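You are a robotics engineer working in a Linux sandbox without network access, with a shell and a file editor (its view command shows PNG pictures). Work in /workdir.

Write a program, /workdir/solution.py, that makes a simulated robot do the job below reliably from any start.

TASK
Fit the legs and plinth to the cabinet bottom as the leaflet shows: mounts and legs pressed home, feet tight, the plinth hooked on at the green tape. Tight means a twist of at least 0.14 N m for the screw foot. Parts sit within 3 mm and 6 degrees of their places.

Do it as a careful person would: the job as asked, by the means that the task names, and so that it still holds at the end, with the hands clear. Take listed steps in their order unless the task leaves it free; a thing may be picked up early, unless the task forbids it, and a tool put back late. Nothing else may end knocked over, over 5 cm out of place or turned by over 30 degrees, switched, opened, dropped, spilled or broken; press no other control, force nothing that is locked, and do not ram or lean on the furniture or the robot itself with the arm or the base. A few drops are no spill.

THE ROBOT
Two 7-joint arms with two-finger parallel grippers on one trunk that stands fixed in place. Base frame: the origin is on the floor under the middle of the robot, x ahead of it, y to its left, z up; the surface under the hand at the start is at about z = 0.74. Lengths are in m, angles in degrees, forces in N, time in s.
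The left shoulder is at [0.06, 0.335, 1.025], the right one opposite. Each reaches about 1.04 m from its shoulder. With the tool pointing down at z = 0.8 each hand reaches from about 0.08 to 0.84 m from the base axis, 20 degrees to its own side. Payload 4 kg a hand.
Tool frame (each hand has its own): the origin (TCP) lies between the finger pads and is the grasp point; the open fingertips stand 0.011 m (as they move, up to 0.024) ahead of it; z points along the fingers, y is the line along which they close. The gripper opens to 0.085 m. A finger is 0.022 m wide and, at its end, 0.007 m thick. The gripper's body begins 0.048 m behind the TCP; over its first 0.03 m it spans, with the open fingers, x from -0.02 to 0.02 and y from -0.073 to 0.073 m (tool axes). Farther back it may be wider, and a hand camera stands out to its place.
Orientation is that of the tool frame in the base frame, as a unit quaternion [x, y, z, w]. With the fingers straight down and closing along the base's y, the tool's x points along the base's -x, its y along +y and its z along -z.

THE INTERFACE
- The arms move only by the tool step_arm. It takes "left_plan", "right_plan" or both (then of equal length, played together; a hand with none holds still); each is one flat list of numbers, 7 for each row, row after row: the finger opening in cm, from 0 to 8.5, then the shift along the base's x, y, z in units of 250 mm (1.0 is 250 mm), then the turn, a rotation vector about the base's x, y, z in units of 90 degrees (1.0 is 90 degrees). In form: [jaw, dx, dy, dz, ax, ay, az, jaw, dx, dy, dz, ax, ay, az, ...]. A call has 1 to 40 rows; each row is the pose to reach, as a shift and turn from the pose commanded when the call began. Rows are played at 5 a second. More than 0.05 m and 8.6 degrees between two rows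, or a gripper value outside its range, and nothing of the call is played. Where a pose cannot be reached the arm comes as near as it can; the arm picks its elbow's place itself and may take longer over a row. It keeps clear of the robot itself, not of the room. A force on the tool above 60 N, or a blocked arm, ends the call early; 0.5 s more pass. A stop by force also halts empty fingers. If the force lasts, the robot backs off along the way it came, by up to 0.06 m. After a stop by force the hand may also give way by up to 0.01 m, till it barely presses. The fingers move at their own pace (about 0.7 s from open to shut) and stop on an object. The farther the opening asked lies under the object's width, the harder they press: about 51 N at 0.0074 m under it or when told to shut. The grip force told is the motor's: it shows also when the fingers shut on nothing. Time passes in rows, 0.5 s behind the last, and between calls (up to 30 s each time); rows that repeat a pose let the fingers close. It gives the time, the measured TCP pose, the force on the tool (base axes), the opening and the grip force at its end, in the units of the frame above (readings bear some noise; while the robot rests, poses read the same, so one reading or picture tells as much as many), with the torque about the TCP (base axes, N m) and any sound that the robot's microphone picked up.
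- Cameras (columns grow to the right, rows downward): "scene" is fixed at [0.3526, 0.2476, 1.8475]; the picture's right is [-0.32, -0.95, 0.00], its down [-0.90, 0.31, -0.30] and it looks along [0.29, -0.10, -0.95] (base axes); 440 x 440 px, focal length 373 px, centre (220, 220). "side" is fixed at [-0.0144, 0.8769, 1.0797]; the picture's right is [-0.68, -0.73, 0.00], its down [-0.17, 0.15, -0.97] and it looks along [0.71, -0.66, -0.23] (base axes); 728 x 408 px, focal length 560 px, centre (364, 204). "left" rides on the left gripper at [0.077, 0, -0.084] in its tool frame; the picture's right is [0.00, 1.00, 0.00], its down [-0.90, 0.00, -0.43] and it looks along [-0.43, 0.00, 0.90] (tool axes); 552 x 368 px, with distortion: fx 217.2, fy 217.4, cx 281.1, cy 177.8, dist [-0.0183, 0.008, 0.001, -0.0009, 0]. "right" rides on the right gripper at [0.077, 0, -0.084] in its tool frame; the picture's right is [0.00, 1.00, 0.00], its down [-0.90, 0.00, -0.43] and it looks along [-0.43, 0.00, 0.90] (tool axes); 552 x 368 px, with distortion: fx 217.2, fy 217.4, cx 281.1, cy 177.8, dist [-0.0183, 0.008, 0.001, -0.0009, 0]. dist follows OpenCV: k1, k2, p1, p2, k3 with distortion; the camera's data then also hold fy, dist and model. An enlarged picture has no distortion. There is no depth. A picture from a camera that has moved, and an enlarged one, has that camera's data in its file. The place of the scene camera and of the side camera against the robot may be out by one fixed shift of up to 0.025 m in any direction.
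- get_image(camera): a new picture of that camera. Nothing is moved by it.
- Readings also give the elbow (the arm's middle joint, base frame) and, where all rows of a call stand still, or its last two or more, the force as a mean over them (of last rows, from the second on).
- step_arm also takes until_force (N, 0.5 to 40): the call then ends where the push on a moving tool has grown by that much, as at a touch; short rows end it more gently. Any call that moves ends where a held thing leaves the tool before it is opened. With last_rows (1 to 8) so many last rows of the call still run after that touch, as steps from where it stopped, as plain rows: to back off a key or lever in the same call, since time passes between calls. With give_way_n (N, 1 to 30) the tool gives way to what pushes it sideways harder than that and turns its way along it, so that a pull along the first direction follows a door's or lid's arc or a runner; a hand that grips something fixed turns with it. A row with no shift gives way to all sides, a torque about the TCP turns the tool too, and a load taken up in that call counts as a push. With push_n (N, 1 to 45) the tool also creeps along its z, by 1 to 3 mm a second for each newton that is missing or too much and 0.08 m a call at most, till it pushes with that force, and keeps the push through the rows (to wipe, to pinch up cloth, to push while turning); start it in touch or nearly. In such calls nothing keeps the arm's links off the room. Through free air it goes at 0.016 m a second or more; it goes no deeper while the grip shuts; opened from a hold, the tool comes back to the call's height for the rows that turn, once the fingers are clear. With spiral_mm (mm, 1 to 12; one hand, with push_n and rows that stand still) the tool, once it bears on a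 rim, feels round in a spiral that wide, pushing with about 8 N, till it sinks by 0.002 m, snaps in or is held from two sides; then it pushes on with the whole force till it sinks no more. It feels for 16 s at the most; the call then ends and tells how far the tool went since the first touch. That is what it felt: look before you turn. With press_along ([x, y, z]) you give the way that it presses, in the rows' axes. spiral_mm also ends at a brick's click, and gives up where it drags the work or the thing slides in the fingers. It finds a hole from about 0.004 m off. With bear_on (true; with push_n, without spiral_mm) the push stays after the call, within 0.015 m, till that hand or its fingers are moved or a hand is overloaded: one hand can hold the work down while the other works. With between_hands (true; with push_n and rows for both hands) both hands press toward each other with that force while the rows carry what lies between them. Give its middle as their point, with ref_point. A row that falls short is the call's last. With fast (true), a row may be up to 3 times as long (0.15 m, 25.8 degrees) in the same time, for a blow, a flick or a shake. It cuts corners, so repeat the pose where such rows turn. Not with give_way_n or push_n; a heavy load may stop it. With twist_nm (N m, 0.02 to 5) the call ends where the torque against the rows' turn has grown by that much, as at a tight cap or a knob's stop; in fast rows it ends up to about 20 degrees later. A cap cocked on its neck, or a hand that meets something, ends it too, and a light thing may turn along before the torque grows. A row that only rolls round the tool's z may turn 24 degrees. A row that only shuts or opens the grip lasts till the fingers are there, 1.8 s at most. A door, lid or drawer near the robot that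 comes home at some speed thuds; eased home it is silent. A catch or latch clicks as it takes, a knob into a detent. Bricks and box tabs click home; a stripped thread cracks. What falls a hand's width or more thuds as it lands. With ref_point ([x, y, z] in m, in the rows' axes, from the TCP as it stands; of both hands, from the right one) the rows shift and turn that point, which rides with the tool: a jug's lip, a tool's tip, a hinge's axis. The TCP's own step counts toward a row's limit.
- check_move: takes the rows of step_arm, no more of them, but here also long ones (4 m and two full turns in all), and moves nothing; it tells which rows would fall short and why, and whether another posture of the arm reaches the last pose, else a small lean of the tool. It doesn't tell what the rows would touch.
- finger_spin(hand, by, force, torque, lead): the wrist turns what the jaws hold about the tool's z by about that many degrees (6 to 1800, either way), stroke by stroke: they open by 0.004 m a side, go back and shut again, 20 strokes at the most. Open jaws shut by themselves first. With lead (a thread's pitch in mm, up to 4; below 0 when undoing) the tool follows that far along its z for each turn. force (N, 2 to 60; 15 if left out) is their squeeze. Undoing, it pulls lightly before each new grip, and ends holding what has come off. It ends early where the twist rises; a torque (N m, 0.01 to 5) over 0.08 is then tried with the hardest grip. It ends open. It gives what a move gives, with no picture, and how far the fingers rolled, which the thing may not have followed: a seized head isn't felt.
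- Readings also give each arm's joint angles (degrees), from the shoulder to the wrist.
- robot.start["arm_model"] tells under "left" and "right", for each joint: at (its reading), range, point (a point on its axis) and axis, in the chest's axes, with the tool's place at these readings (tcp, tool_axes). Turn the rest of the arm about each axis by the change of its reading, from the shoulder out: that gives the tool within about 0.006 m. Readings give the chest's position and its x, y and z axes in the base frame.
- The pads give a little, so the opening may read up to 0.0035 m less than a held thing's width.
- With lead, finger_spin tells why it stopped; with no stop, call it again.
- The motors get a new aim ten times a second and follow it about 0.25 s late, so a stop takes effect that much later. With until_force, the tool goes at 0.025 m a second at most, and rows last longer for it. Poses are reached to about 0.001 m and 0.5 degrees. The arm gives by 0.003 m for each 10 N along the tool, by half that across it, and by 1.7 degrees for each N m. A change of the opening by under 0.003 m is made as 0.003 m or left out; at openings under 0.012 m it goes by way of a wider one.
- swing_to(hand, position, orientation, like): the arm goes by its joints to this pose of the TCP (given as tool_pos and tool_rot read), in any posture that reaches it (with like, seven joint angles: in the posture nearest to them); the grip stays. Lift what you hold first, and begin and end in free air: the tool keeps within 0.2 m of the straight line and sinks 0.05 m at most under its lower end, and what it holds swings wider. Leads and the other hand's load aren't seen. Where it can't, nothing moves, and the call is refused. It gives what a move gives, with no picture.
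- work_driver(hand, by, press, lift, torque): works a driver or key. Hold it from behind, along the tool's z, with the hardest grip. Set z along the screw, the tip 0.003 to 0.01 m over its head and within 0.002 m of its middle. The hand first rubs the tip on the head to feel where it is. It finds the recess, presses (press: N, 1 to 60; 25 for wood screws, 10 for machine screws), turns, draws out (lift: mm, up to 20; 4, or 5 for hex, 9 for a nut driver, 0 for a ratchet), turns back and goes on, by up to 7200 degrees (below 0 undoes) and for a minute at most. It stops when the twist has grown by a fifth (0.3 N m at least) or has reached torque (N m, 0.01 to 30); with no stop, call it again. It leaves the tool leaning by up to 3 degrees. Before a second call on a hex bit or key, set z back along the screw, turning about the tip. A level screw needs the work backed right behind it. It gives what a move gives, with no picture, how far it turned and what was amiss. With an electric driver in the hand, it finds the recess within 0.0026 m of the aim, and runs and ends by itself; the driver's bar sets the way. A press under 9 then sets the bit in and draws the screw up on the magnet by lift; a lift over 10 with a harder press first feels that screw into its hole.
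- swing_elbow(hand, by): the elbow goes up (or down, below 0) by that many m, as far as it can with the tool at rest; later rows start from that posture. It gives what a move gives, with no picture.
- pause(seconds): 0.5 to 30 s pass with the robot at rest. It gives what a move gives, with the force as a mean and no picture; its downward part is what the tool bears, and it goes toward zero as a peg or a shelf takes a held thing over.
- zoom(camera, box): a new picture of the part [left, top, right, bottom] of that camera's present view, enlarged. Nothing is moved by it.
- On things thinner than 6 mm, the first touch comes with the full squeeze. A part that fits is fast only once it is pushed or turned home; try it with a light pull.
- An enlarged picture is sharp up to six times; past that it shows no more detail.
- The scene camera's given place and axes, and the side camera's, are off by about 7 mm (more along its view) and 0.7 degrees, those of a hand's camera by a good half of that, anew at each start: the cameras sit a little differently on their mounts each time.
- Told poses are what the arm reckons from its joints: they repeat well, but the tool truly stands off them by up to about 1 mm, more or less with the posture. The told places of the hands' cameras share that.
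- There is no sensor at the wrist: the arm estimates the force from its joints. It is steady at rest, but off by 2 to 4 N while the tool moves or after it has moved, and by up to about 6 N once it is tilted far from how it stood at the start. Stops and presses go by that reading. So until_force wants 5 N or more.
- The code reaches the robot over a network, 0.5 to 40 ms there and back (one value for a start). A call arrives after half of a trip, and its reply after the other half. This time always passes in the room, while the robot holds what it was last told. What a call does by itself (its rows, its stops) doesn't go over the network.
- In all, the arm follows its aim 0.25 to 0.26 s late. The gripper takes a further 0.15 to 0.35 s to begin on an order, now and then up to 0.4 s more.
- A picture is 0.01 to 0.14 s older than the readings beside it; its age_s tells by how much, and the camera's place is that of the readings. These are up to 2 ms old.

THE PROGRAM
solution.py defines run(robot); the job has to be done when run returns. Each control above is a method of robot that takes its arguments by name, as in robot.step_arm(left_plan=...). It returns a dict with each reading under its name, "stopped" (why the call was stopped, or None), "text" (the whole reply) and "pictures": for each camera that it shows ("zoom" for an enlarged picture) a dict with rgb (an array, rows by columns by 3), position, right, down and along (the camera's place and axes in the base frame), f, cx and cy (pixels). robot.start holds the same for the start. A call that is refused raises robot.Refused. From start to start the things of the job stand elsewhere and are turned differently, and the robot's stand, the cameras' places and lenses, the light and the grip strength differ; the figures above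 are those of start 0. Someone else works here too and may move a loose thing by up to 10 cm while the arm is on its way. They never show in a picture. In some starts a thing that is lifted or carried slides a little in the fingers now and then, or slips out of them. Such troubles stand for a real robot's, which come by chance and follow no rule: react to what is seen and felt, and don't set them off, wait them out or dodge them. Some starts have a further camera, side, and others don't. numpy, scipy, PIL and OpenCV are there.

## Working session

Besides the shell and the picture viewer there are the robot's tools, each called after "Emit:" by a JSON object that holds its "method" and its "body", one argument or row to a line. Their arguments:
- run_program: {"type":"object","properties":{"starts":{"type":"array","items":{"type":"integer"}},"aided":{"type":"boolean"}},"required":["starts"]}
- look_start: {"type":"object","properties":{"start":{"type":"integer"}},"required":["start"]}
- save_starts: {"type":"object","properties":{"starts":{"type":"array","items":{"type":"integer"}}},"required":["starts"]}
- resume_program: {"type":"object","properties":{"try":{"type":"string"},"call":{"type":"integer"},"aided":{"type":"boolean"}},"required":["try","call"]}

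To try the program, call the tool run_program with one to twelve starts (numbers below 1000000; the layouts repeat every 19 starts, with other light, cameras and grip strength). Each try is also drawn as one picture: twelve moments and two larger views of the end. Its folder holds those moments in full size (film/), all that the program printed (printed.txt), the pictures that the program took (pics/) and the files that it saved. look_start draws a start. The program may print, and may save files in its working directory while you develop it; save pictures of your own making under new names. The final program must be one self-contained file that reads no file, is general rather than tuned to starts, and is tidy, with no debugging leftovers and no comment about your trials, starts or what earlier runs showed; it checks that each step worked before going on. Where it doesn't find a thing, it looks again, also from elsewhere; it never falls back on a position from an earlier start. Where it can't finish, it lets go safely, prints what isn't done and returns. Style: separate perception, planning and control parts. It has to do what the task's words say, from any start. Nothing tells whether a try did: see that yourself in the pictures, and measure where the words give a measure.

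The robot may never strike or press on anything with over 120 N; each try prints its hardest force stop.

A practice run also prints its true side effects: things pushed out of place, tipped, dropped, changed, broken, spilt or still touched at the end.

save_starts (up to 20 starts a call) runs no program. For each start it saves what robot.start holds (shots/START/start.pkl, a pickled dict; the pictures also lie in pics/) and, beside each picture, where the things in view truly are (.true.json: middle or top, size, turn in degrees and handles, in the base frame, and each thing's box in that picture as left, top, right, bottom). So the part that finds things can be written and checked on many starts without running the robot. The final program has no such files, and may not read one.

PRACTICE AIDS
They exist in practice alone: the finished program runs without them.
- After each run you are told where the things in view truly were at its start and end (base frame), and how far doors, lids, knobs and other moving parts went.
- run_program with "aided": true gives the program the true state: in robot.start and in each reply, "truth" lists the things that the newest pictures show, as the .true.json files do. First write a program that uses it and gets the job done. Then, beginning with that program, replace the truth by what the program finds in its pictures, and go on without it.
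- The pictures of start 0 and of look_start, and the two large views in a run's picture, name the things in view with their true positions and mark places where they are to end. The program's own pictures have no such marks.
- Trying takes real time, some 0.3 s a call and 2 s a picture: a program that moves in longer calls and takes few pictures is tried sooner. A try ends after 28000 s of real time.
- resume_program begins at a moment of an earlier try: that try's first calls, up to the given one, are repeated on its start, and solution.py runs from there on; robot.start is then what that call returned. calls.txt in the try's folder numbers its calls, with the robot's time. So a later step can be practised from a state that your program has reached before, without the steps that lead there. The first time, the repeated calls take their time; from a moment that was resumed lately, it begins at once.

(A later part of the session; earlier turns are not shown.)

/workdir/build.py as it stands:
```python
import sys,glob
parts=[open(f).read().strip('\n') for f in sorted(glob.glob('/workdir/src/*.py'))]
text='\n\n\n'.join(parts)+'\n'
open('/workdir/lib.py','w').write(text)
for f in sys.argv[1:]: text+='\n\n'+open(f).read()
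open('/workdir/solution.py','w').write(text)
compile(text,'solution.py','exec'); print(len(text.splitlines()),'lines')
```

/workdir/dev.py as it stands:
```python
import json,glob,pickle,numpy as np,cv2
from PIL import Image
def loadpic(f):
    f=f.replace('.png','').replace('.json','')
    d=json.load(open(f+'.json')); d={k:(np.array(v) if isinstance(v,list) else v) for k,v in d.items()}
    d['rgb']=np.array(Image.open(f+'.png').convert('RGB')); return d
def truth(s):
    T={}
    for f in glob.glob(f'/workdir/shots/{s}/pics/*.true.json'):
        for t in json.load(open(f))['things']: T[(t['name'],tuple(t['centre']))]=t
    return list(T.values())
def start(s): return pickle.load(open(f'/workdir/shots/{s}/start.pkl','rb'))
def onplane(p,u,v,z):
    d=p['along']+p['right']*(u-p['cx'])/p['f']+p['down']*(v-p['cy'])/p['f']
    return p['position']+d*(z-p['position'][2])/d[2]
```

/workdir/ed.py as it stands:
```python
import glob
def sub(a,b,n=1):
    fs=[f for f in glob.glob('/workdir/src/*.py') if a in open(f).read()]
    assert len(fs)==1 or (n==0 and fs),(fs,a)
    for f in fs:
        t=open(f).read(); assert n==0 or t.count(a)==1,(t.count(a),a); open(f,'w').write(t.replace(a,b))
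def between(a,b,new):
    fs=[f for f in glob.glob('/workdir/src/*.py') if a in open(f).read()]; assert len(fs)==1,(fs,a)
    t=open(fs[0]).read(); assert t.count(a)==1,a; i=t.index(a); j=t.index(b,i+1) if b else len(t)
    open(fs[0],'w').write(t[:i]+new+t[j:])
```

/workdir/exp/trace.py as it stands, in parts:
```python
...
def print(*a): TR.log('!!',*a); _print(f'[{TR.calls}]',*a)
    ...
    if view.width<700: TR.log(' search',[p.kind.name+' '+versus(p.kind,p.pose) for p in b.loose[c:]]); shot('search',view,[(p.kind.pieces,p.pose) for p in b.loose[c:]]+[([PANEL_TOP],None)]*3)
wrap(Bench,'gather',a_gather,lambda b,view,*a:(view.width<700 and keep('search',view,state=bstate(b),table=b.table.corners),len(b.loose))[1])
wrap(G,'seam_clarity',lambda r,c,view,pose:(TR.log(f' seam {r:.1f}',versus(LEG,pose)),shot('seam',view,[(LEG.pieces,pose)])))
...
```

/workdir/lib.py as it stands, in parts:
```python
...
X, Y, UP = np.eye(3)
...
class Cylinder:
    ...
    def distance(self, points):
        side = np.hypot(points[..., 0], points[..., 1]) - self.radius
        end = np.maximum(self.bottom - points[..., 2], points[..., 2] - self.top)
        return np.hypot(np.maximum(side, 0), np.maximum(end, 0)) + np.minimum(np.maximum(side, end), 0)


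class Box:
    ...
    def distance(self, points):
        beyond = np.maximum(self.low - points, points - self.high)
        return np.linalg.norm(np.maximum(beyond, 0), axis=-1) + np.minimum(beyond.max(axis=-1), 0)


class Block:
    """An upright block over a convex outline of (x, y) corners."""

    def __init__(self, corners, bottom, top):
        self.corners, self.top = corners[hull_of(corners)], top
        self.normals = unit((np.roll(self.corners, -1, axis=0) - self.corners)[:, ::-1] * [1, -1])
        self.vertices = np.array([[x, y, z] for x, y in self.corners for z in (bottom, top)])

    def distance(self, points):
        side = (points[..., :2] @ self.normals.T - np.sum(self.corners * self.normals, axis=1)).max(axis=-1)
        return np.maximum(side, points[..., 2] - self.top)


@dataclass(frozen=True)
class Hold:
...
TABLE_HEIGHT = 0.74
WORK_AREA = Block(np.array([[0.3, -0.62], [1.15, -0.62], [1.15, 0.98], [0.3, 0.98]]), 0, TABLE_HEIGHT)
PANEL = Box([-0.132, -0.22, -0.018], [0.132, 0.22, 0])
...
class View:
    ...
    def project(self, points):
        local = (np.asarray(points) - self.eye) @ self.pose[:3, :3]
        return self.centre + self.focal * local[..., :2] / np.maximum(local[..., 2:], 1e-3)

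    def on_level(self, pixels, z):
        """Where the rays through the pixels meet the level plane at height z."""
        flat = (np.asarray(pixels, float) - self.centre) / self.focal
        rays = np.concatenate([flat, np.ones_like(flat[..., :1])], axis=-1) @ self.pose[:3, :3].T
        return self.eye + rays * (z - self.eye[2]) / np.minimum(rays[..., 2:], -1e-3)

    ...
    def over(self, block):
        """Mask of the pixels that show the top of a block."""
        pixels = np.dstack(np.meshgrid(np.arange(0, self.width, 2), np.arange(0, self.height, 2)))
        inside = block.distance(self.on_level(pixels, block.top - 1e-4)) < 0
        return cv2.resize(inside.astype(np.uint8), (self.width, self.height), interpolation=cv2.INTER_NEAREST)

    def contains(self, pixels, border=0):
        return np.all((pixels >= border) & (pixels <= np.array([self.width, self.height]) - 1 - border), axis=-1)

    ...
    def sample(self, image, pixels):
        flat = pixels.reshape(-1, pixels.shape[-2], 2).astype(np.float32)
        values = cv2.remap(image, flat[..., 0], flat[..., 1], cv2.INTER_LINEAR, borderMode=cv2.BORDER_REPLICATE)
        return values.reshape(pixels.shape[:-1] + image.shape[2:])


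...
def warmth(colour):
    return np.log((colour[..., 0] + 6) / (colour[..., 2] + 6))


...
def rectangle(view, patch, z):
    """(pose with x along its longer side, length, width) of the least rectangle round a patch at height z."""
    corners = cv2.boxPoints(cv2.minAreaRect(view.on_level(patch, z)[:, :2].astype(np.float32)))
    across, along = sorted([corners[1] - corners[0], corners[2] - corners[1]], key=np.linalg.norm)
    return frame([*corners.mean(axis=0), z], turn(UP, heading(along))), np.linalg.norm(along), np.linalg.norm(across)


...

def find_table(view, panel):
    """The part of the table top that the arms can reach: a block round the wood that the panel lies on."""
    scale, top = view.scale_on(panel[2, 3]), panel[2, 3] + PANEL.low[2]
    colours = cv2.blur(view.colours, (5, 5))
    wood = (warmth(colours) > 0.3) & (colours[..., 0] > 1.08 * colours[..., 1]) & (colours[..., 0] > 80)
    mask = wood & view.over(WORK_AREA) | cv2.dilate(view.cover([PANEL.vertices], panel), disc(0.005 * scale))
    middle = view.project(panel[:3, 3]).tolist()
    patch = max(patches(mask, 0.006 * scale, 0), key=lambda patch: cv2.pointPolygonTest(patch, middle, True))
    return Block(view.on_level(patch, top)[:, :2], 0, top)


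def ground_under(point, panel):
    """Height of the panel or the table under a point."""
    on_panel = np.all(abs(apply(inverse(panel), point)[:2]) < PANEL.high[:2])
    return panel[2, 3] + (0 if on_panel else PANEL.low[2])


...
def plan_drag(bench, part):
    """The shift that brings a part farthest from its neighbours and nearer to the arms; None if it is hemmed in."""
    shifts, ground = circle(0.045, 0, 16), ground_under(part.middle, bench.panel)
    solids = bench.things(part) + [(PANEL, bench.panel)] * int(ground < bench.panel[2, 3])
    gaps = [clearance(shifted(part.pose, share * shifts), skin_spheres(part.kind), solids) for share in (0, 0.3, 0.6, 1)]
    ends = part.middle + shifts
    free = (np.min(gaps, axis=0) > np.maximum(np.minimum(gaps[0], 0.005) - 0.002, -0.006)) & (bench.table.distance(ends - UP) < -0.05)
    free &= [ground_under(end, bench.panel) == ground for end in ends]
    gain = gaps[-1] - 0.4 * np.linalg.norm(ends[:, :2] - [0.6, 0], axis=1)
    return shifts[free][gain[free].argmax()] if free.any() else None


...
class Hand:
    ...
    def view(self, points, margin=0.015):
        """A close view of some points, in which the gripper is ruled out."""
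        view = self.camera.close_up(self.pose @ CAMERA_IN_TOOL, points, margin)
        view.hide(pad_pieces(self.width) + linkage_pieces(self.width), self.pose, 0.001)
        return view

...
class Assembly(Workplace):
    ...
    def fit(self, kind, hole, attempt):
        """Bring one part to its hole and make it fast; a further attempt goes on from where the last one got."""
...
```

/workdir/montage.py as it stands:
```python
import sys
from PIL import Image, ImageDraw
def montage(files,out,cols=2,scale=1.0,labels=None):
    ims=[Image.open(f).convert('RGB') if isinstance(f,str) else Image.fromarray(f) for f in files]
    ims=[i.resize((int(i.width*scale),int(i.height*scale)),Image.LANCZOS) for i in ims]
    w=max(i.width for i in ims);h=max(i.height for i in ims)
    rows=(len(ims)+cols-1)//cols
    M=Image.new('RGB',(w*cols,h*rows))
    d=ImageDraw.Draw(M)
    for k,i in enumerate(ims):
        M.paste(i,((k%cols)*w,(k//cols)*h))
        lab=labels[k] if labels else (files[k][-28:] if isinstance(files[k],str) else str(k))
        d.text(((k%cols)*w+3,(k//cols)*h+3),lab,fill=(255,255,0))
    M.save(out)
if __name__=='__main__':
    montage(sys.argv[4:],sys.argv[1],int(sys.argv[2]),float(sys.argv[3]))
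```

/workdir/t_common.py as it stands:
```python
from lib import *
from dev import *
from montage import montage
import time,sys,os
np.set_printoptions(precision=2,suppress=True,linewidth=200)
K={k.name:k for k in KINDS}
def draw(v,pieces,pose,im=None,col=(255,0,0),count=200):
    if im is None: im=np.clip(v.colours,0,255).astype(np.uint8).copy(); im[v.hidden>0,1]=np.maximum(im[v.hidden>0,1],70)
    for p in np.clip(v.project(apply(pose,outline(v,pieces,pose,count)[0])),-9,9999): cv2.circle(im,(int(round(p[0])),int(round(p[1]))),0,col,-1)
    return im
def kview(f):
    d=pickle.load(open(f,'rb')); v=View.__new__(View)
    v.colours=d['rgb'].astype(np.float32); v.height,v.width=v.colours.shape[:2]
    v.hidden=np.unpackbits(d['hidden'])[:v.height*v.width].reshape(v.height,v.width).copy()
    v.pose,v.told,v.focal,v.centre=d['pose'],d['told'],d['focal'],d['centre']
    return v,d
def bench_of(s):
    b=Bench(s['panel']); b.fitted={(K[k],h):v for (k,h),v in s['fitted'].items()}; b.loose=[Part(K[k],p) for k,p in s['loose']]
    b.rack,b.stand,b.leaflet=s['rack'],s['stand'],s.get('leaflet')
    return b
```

View /workdir/view/a.jpg

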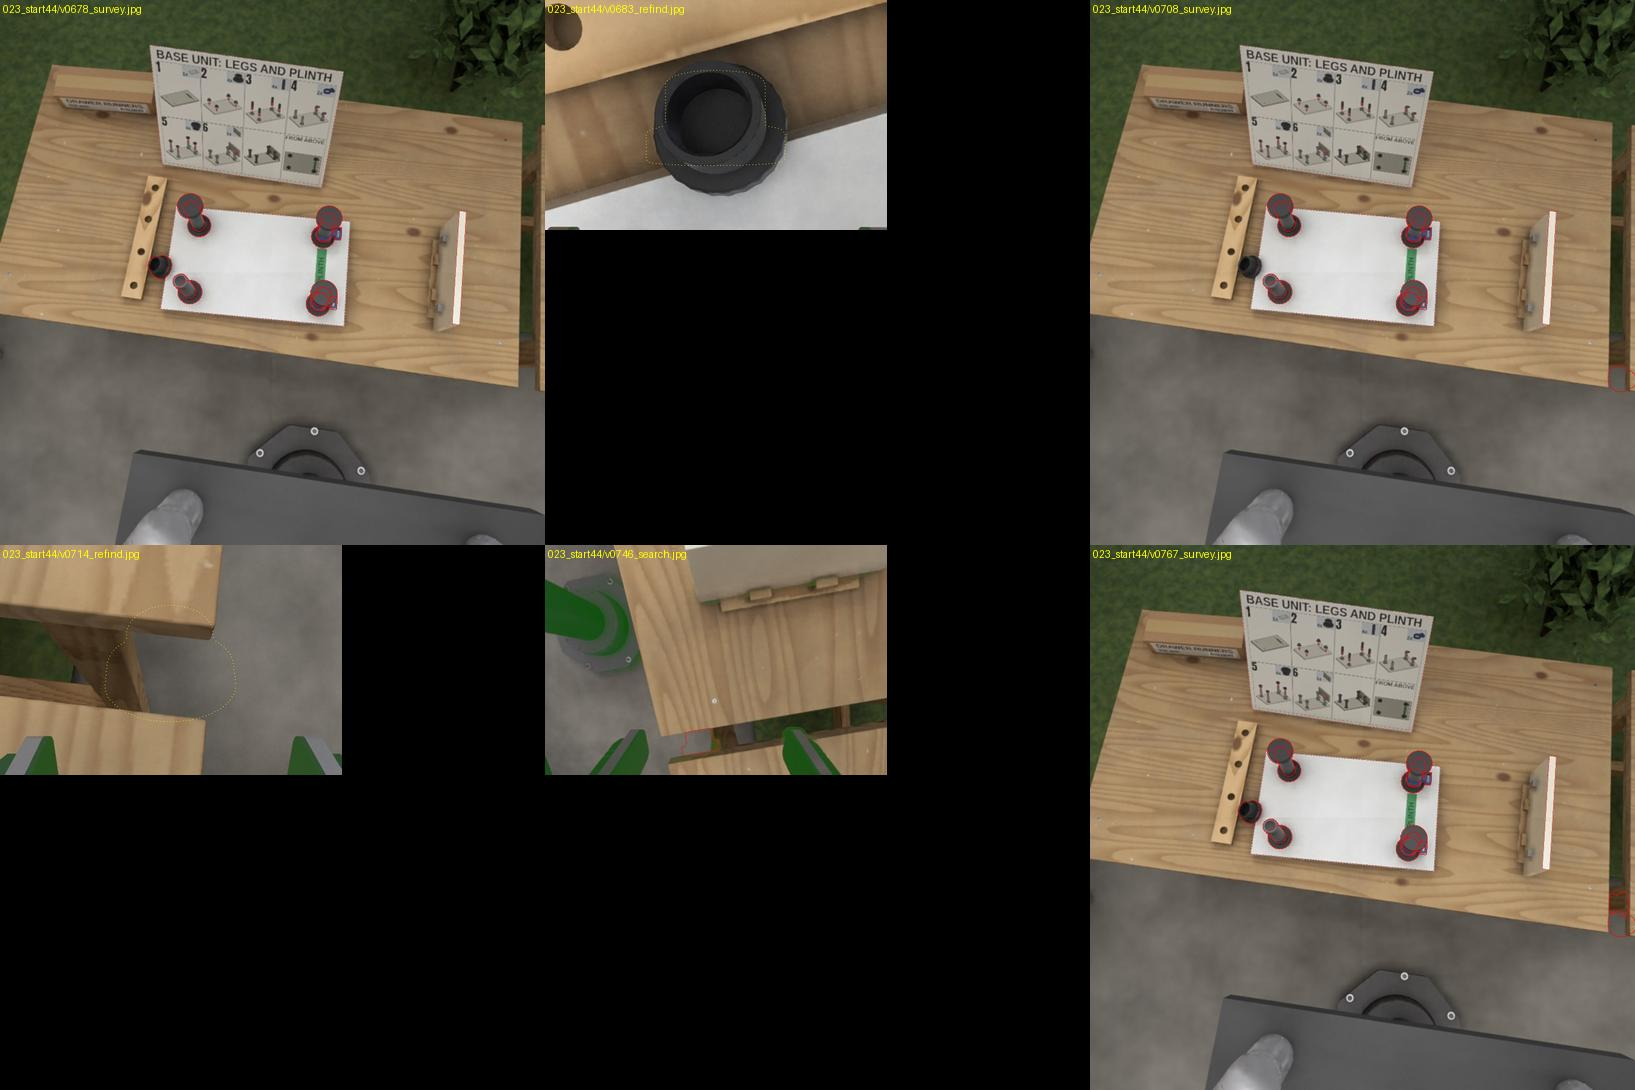

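View /workdir/view/b.jpg

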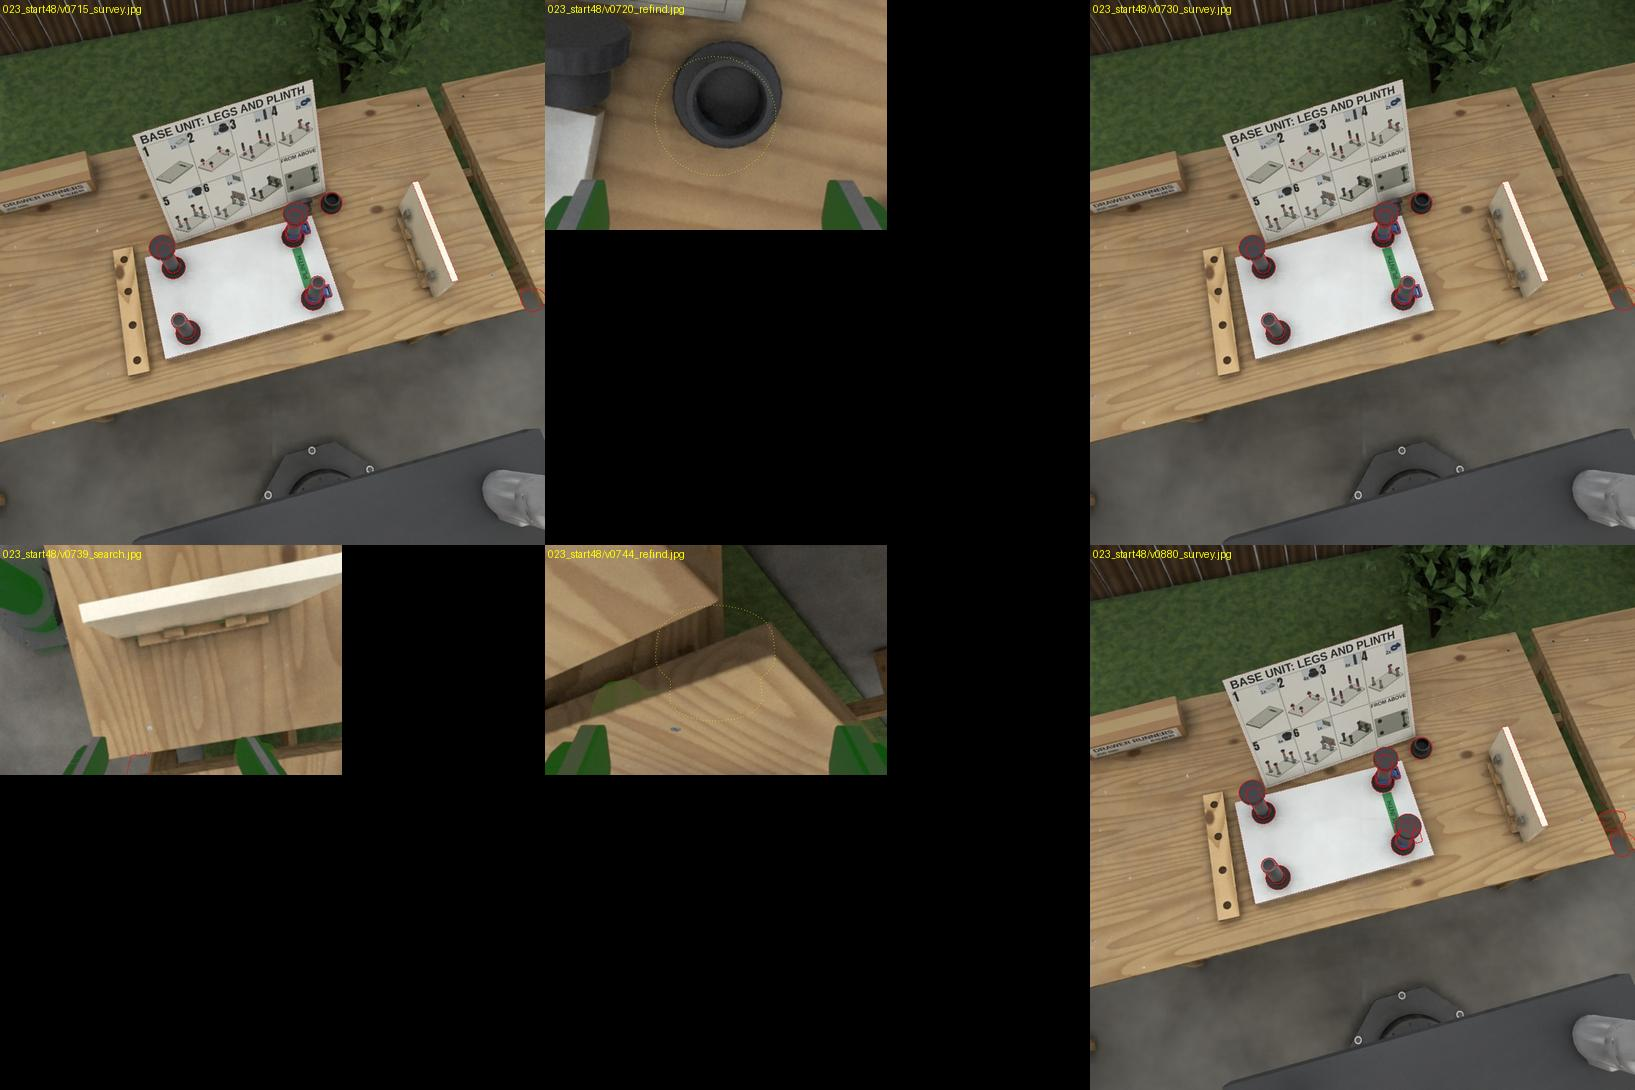

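```bash
cd /workdir
cat src/25_outline.py; sed -n 1,95p src/20_camera.py
```

```text
def ramp(value, low, high):
    return np.clip((value - low) / (high - low), 0, 1)


def warmth(colour):
    return np.log((colour[..., 0] + 6) / (colour[..., 2] + 6))


def greyness(colour):
    """How much a colour is that of the dark grey parts, from 0 to 1."""
    green = np.log((colour[..., 1] + 6) / (colour[..., ::2].mean(axis=-1) + 6))
    return (ramp(warmth(colour), 0.42, 0.2) * ramp(warmth(colour), -0.55, -0.38)
            * ramp(colour.mean(axis=-1), 175, 145) * ramp(green, 0.22, 0.12))


def blueness(colour):
    return ramp(warmth(colour), -0.25, -0.5)


def grey_edge(inside, outside):
    """How much two colours are those of a grey part and of the warmer wood or the whiter panel behind it."""
    warmer, light = warmth(outside) - warmth(inside), outside.mean(axis=-1)
    whiter = ramp(light + 250 * warmer, 90, 125) * ramp(light / (inside.mean(axis=-1) + 6) + 2 * warmer, 1.3, 1.7)
    return greyness(inside) * np.maximum(ramp(warmer, 0.12, 0.35), whiter)


def blue_edge(inside, outside):
    return ramp(warmth(inside), -0.1, -0.35) * ramp(warmth(outside) - warmth(inside), 0.15, 0.45) * (1 - blueness(outside))


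def bright_edge(inside, outside):
    return ramp(inside[..., 2], 100, 150) * ramp(inside[..., 2] / (outside[..., 2] + 6), 1.1, 1.35)


def outline(view, pieces, pose, count=140):
    """Points on the silhouette of convex pieces (own frame), with outward normals in the picture."""
    hulls = []
    for vertices in pieces:
        pixels = view.project(apply(pose, vertices))
        order = hull_of(pixels)
        step = np.roll(pixels[order], -1, axis=0) - pixels[order]
        hulls.append((vertices[order], pixels[order], step, unit(step[:, ::-1] * [1, -1])))
    spacing = sum(np.linalg.norm(hull[2], axis=1).sum() for hull in hulls) / count
    points, normals = [], []
    for index, (corners, _, step, normal) in enumerate(hulls):
        lengths = np.concatenate([[0], np.cumsum(np.linalg.norm(step, axis=1))])
        stations = np.interp(np.arange(spacing / 2, lengths[-1], spacing), lengths, np.arange(len(lengths)))
        side = np.minimum(stations.astype(int), len(step) - 1)
        own = corners[side] + (stations - side)[:, None] * (np.roll(corners, -1, axis=0) - corners)[side]
        pixels, free = view.project(apply(pose, own)), np.ones(len(own), bool)
        for other, (_, starts, _, outward) in enumerate(hulls):
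            if other != index:
                free &= (pixels @ outward.T - np.sum(starts * outward, axis=1)).max(axis=1) > 1.0
        points.append(own[free])
        normals.append(normal[side][free])
    return np.vstack(points), np.vstack(normals)


def find_edges(view, pixels, normals, reach, edge_test):
    """For each pixel, how far along its normal the best edge lies, and how clear that edge is."""
    offsets = np.arange(-reach - 5, reach + 6)
    profile = view.sample(view.colours, pixels[:, None] + offsets[:, None] * normals[:, None])
    inside = (profile[:, :-10] + profile[:, 1:-9] + profile[:, 2:-8]) / 3
    outside = (profile[:, 10:] + profile[:, 9:-1] + profile[:, 8:-2]) / 3
    change = np.linalg.norm(profile[:, 7:-3] - profile[:, 3:-7], axis=2)
    clarity = edge_test(inside, outside) * ramp(change, 3, 18)
    best = np.argmax(clarity * np.sqrt(change) * (1 - 0.5 * (offsets[5:-5] / reach) ** 2), axis=1)
    rows = np.arange(len(pixels))
    window = profile[rows[:, None], best[:, None] + np.arange(1, 10)]
    slope = np.einsum("nkc,nc->nk", np.diff(window, axis=1), unit(outside[rows, best] - inside[rows, best]))
    weight = np.maximum(slope - 0.25 * slope.max(axis=1, keepdims=True), 0) + 1e-9
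    return offsets[5:-5][best] + weight @ np.arange(-3.5, 4) / weight.sum(axis=1), clarity[rows, best]


@dataclass
class Fit:
    pose: np.ndarray
    support: float
    seen: float


def fit_outline(views, pieces, edge_test, pose, spread, reach, axes=np.eye(3)):
    """Move a shape until its silhouette lies on the edges in the pictures.

    spread tells how far the pose may be off: three shifts and three turns (degrees) in the
    given axes, about the shape's middle. Edges are first sought within reach (metres).
    support is the share of the unhidden outline that lies on an edge, seen the unhidden share.
    """
    spread = np.concatenate([spread[:3], np.radians(spread[3:])]) + 1e-6
    basis = np.kron(np.eye(2), axes)
    stiffness = basis @ np.diag(1 / spread ** 2) @ basis.T
    middle = np.vstack(pieces).mean(axis=0)
    travelled, support, seen = np.zeros(6), 0.0, 0.0
    for share in (1, 1, 0.6, 0.6, 0.35, 0.35, 0.2, 0.1, 0.05):
        normal_matrix, pull = stiffness.copy(), -stiffness @ travelled
        centre, tally = apply(pose, middle), np.zeros(3)
        for view in views:
            own, normals = outline(view, pieces, pose)
            points, scale = apply(pose, own), view.pixels_per_metre(centre)
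            pixels = view.project(points)
            usable = view.shows(pixels)
            tally += [0, usable.sum(), len(usable)]
            if usable.sum() < 5:
                continue
            points, pixels, normals = points[usable], pixels[usable], normals[usable]
            span = int(np.clip(share * reach * scale, 3, 70))
            offsets, clarity = find_edges(view, pixels, normals, span, edge_test)
            gradient = np.column_stack([np.sum((view.project(points + 1e-5 * axis) - pixels) * normals, axis=1) / 1e-5
                                        for axis in np.eye(3)])
            jacobian = np.hstack([gradient, np.cross(points - centre, gradient)])
            weights = clarity / (1 + (offsets / (0.35 * span)) ** 2) ** (1 if share > 0.5 else 2) / (1 + 0.05 * span) ** 2
            normal_matrix += jacobian.T @ (jacobian * weights[:, None])
            pull += jacobian.T @ (weights * offsets)
            tally[0] += np.sum((clarity > 0.25) & (abs(offsets) < max(1.5, 0.0006 * scale)))
        step = np.linalg.solve(normal_matrix, pull)
        travelled += step
        pose = shifted(turned(pose, nudge(step)[:3, :3], centre), step[:3])
        support, seen = tally[0] / max(tally[1], 1), tally[1] / max(tally[2], 1)
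    return Fit(pose, support, seen)


def fingertip_landmarks(view, opening):
    """The two fingertips as landmarks for calibrate; the picture must show them against the panel."""
    tool = view.told @ inverse(CAMERA_IN_TOOL)
    pose = tool
    for reach, border in ((0.012, 0.0), (0.002, 0.0005)):
        view.hidden[:] = 0
        view.hide(linkage_pieces(opening), pose, border)
        fit = fit_outline([view], pad_pieces(opening), grey_edge, pose, [0.006] * 3 + [0.3] * 3, reach)
        pose = fit.pose
    if fit.support < 0.7:
        return []
    tips = np.array([[0, side * opening / 2, fingertip(opening) - 0.005] for side in (-1, 1)])
    return list(zip(apply(inverse(CAMERA_IN_TOOL), tips), apply(inverse(view.pose) @ pose, tips)))
# ======================================================================================
# Perception
# ======================================================================================

CAMERA_IN_TOOL = frame([0.0771, 0, -0.0843], turn(Y, -25.5) @ turn(UP, 90))
WOOD, WHITE = np.array([150, 123, 90]), 227


def camera_pose(picture):
    axes = np.column_stack([picture["right"], picture["down"], picture["along"]])
    return frame(picture["position"], Rotation.from_matrix(axes).as_matrix())


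def balanced(rgb, balance):
    """Colours after the gains for red, green and blue, with overexposed channels filled in."""
    colours, clipped = np.asarray(rgb, np.float32) * np.float32(balance), np.asarray(rgb) > 250
    brightest = np.maximum(colours.max(axis=2), np.float32(WHITE) * clipped.all(axis=2))
    return np.where(clipped, brightest[..., None], colours)


class View:
    """One undistorted picture together with the pose of the camera that took it, as told and as corrected."""

    def __init__(self, picture, told, correction=np.eye(4)):
        self.colours = cv2.GaussianBlur(np.asarray(picture["rgb"], np.float32), (0, 0), 0.7)
        self.height, self.width = self.colours.shape[:2]
        self.hidden = np.zeros((self.height, self.width), np.uint8)
        self.told, self.pose = told, told @ correction
        self.focal = float(picture["f"])
        self.centre = np.array([picture["cx"], picture["cy"]]) - 0.5

    @property
    def eye(self):
        return self.pose[:3, 3]

    def project(self, points):
        local = (np.asarray(points) - self.eye) @ self.pose[:3, :3]
        return self.centre + self.focal * local[..., :2] / np.maximum(local[..., 2:], 1e-3)

    def on_level(self, pixels, z):
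        """Where the rays through the pixels meet the level plane at height z."""
        flat = (np.asarray(pixels, float) - self.centre) / self.focal
        rays = np.concatenate([flat, np.ones_like(flat[..., :1])], axis=-1) @ self.pose[:3, :3].T
        return self.eye + rays * (z - self.eye[2]) / np.minimum(rays[..., 2:], -1e-3)

    def pixels_per_metre(self, point):
        return self.focal / max((point - self.eye) @ self.pose[:3, 2], 1e-3)

    def scale_on(self, z):
        """Pixels per metre in the picture's middle, for things at height z."""
        return self.pixels_per_metre(self.on_level([self.width / 2, self.height / 2], z))

    def over(self, block):
        """Mask of the pixels that show the top of a block."""
        pixels = np.dstack(np.meshgrid(np.arange(0, self.width, 2), np.arange(0, self.height, 2)))
        inside = block.distance(self.on_level(pixels, block.top - 1e-4)) < 0
        return cv2.resize(inside.astype(np.uint8), (self.width, self.height), interpolation=cv2.INTER_NEAREST)

    def contains(self, pixels, border=0):
        return np.all((pixels >= border) & (pixels <= np.array([self.width, self.height]) - 1 - border), axis=-1)

    def cover(self, pieces, pose):
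        """Mask of the pixels that convex pieces at a pose cover."""
        mask = np.zeros_like(self.hidden)
        for points in (apply(pose, vertices) for vertices in pieces):
            points = points[(points - self.eye) @ self.pose[:3, 2] > 0.02]
            if len(points) > 2:
                pixels = np.clip(self.project(points), -20000, 20000)
                cv2.fillConvexPoly(mask, np.round(pixels[hull_of(pixels)] * 8).astype(np.int32), 1, shift=3)
        return mask

    def hide(self, pieces, pose, border=0.0015):
        """Rule out the pixels that these pieces cover, with a border (metres) round them."""
        size = 2 * int(min(border * self.pixels_per_metre(pose[:3, 3]), 15) + 3) + 1
        self.hidden |= cv2.dilate(self.cover(pieces, pose), cv2.getStructuringElement(cv2.MORPH_ELLIPSE, (size, size)))

    def shows(self, pixels):
        return self.contains(pixels, 4) & (self.sample(self.hidden, pixels) == 0)

    def sample(self, image, pixels):
        flat = pixels.reshape(-1, pixels.shape[-2], 2).astype(np.float32)
        values = cv2.remap(image, flat[..., 0], flat[..., 1], cv2.INTER_LINEAR, borderMode=cv2.BORDER_REPLICATE)
        return values.reshape(pixels.shape[:-1] + image.shape[2:])


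def hole_pixels(view, z):
    """Middles of the dark round spots of a hole's size that lie in a white surface at height z."""
    blue = np.ascontiguousarray(view.colours[..., 2])
    nearest = view.focal / max(view.eye[2] - z, 0.05)
    window = np.ones((int(2 * HOLE_RADIUS * nearest * 1.6) | 1,) * 2, np.uint8)
    ground = cv2.morphologyEx(blue, cv2.MORPH_CLOSE, window)
    count, labels, stats, _ = cv2.connectedComponentsWithStats((blue < 0.68 * ground).astype(np.uint8))
    found = []
    for label in np.nonzero(stats[:, 4] >= 10)[0]:
        left, top, wide, high, area = stats[label]
```

```bash
cd /workdir && cat > t_tab.py <<'E'
from t_common import *
import glob
fs=[sorted(glob.glob(d+'/k*_survey.pkl'))[1] for d in sorted(glob.glob('runs/023_*')+glob.glob('runs/018_*'))]
out=[]
for f in fs:
    v,d=kview(f); P=d['state']['panel']; t0=time.time(); T=find_table(v,P); im=np.clip(v.colours,0,255).astype(np.uint8).copy()
    cv2.polylines(im,[v.project(np.column_stack([T.corners,np.full(len(T.corners),.74)])).astype(np.int32)],True,(255,0,0),4)
    o=f'/tmp/tab_{f.split("/")[1][9:]}.jpg'; cv2.imwrite(o,im[40:700,:,::-1]); out.append(o)
    print(f.split('/')[1][9:],T.corners.min(0),T.corners.max(0),f'{time.time()-t0:.1f}',end=' | ')
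os.system('python3 montage.py view/a.jpg 6 0.3 '+' '.join(out))
E
python3 build.py; python3 t_tab.py
```

```text
2150 lines
0 [ 0.43 -0.52] [1.14 0.8 ] 0.1 | 1 [ 0.43 -0.52] [1.14 0.95] 0.0 | 10 [ 0.43 -0.62] [1.15 0.75] 0.0 | 11 [ 0.43 -0.62] [1.14 0.85] 0.0 | 12 [ 0.43 -0.62] [1.14 0.8 ] 0.0 | 14 [ 0.43 -0.62] [1.14 0.75] 0.0 | 15 [ 0.35 -0.62] [1.15 0.74] 0.0 | 2 [ 0.42 -0.41] [1.15 0.9 ] 0.0 | 4 [ 0.42 -0.52] [1.15 0.8 ] 0.0 | 7 [ 0.43 -0.52] [1.13 0.8 ] 0.0 | 8 [ 0.41 -0.62] [1.14 0.9 ] 0.0 | 9 [ 0.4  -0.62] [1.15 0.8 ] 0.0 | 41 [ 0.43 -0.62] [1.14 0.8 ] 0.0 | 43 [ 0.43 -0.62] [1.14 0.75] 0.0 | 44 [ 0.43 -0.46] [1.14 0.9 ] 0.0 | 46 [ 0.43 -0.49] [1.14 0.9 ] 0.0 | 48 [ 0.42 -0.62] [1.15 0.72] 0.0 | 49 [ 0.42 -0.62] [1.15 0.85] 0.0 | 50 [ 0.43 -0.53] [1.14 0.8 ] 0.0 | 51 [ 0.42 -0.62] [1.15 0.9 ] 0.0 | 52 [ 0.43 -0.57] [1.13 0.75] 0.0 | 54 [ 0.43 -0.62] [1.14 0.8 ] 0.0 | 55 [ 0.43 -0.57] [1.14 0.75] 0.0 | 56 [ 0.43 -0.62] [1.14 0.8 ] 0.0 | 
```

View /workdir/view/a.jpg

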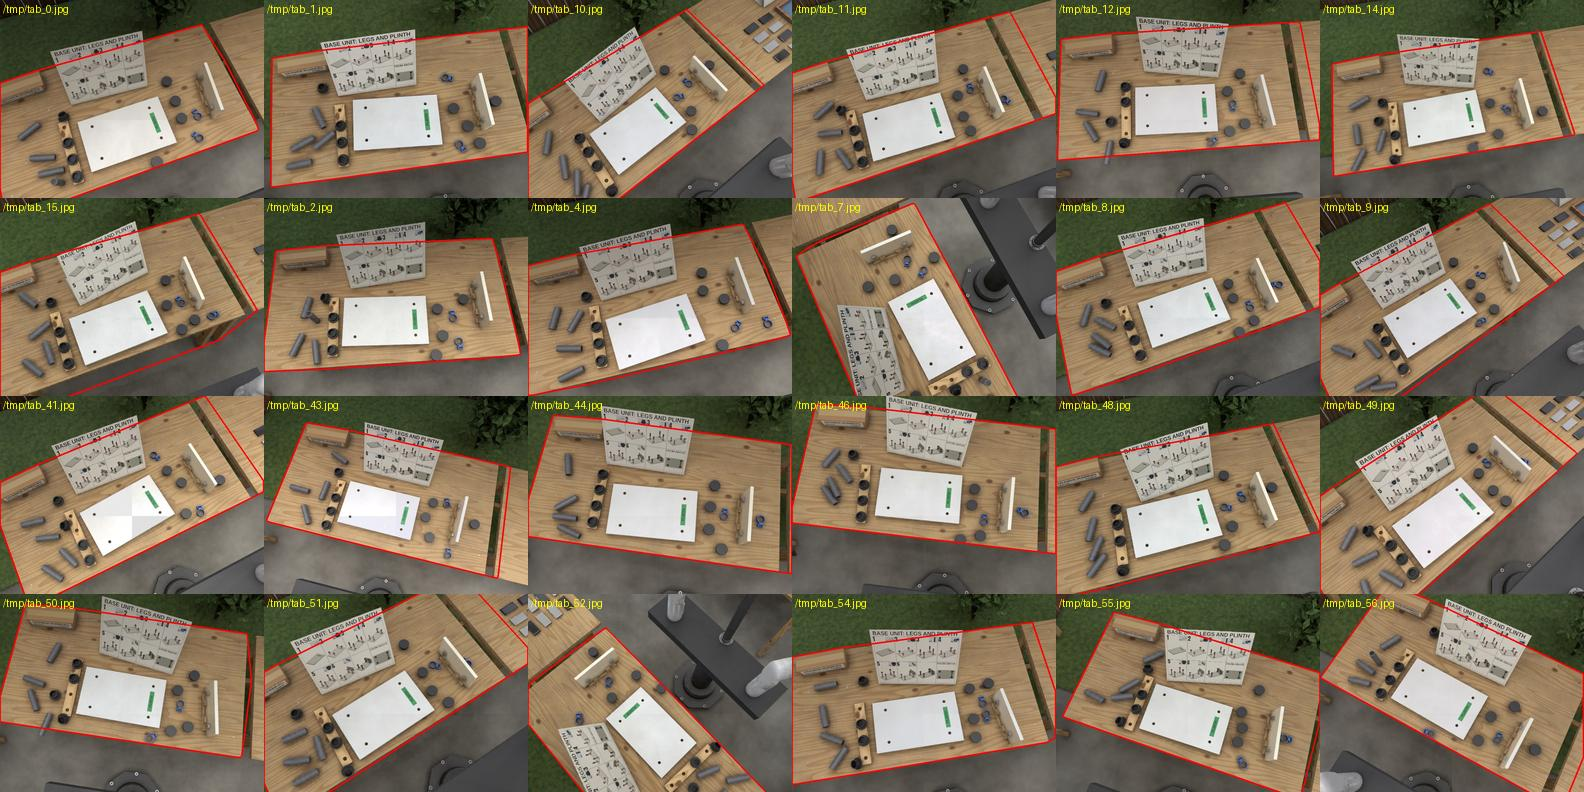

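```bash
cd /workdir && cat > e.py <<'E'
from ed import *
between('def find_table(view, panel):','def ground_under','''def find_table(view, panel):
    """The table top that the panel lies on, as far as the arms can reach: it ends where a row or column shows little wood."""
    top, ticks, limits = panel[2, 3] + PANEL.low[2], [np.arange(*span, 0.004) for span in WORK_AREA.span], []
    pixels = view.project(np.stack(np.meshgrid(*ticks, top, indexing="ij"), axis=-1)[:, :, 0])
    colours, shown = view.sample(view.colours, pixels), view.contains(pixels)
    wood = shown & (warmth(colours) > 0.3) & (colours[..., 0] > 1.08 * colours[..., 1])
    wood &= colours[..., 0] > 0.72 * np.median(colours[wood][:, 0])
    for axis, places in enumerate(ticks):
        beyond = places[wood.sum(axis=1 - axis) < 0.15 * shown.sum(axis=1 - axis)]
        limits.append((max([places[0], *beyond[beyond < panel[axis, 3]]]), min([places[-1], *beyond[beyond > panel[axis, 3]]])))
    return Level(limits, top)


''')
between('class Block:','@dataclass(frozen=True)','''class Level:
    """A level rectangle along the base's axes; span holds its least and greatest x and y."""

    def __init__(self, span, height):
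        self.span, self.height = np.array(span), height

    def holds(self, points, border=0):
        return np.all((points[..., :2] > self.span[:, 0] + border) & (points[..., :2] < self.span[:, 1] - border), axis=-1)


''')
sub("WORK_AREA = Block(np.array([[0.3, -0.62], [1.15, -0.62], [1.15, 0.98], [0.3, 0.98]]), 0, TABLE_HEIGHT)","WORK_AREA = Level([(0.3, 1.15), (-0.62, 0.98)], TABLE_HEIGHT)")
sub('''    def over(self, block):
        """Mask of the pixels that show the top of a block."""''','''    def over(self, level):
        """Mask of the pixels that show a level rectangle."""''')
sub("inside = block.distance(self.on_level(pixels, block.top - 1e-4)) < 0","inside = level.holds(self.on_level(pixels, level.height))")
sub("(bench.table.distance(ends - UP) < -0.05)","bench.table.holds(ends, 0.05)")
E
grep -n "Block\|\.table" src/*.py t_*.py exp/trace.py | grep -v "^src/15"; python3 e.py; python3 build.py; sed -i 's/T.corners,np.full(len(T.corners),.74)/np.array([[T.span[0,i],T.span[1,j]] for i,j in((0,0),(1,0),(1,1),(0,1))]),np.full(4,.74)/; s/T.corners.min(0),T.corners.max(0)/T.span.ravel()/' t_tab.py; sed -i 's/table=b.table.corners/table=b.table.span/' exp/trace.py; python3 t_tab.py
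```

```text
src/30_finding.py:98:    return Block(view.on_level(patch, top)[:, :2], 0, top)
src/35_bench.py:9:        self.table = self.rack = self.stand = self.leaflet = None
src/35_bench.py:71:        self.table = find_table(view, panel)
src/35_bench.py:74:        plinth = find_plinth(view, view.over(self.table), panel) if self.missing(PLINTH) else None
src/35_bench.py:88:        area = view.over(self.table)
src/45_planner.py:265:    free = (np.min(gaps, axis=0) > np.maximum(np.minimum(gaps[0], 0.005) - 0.002, -0.006)) & (bench.table.distance(ends - UP) < -0.05)
t_plan.py:23:    b.signs=[Block(apply(b.panel,[[0.18,-.2,0],[0.18,.2,0],[.4,.2,0],[.4,-.2,0]])[:,:2],.74,1.05)]
exp/trace.py:84:wrap(Bench,'gather',a_gather,lambda b,view,*a:(view.width<700 and keep('search',view,state=bstate(b),table=b.table.corners),len(b.loose))[1])
2149 lines
0 [0.43 1.14 0.08 0.8 ] 0.0 | 1 [ 0.43  1.13 -0.35  0.56] 0.0 | 10 [0.43 1.13 0.11 0.11] 0.0 | 11 [0.43 1.14 0.21 0.22] 0.0 | 12 [0.43 1.13 0.   0.8 ] 0.0 | 14 [ 0.43  1.13 -0.01  0.75] 0.0 | 15 [0.43 1.13 0.1  0.1 ] 0.0 | 2 [ 0.43  1.13 -0.4   0.9 ] 0.0 | 4 [ 0.43  1.14 -0.5   0.28] 0.0 | 7 [ 0.43  1.13 -0.5   0.8 ] 0.0 | 8 [0.43 1.14 0.02 0.9 ] 0.0 | 9 [ 0.43  1.13 -0.01  0.8 ] 0.0 | 41 [ 0.43  1.14 -0.5   0.8 ] 0.0 | 43 [ 0.43  1.13 -0.55  0.75] 0.0 | 44 [ 0.43  1.13 -0.4   0.9 ] 0.0 | 46 [ 0.43  1.13 -0.4   0.9 ] 0.0 | 48 [0.43 1.14 0.11 0.12] 0.0 | 49 [0.43 1.13 0.21 0.22] 0.0 | 50 [0.42 1.13 0.   0.8 ] 0.0 | 51 [0.43 1.13 0.25 0.9 ] 0.0 | 52 [ 0.43  1.13 -0.01  0.75] 0.0 | 54 [0.43 1.13 0.01 0.98] 0.0 | 55 [ 0.43  1.13 -0.55  0.18] 0.0 | 56 [0.43 1.14 0.15 0.8 ] 0.0 | 
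```

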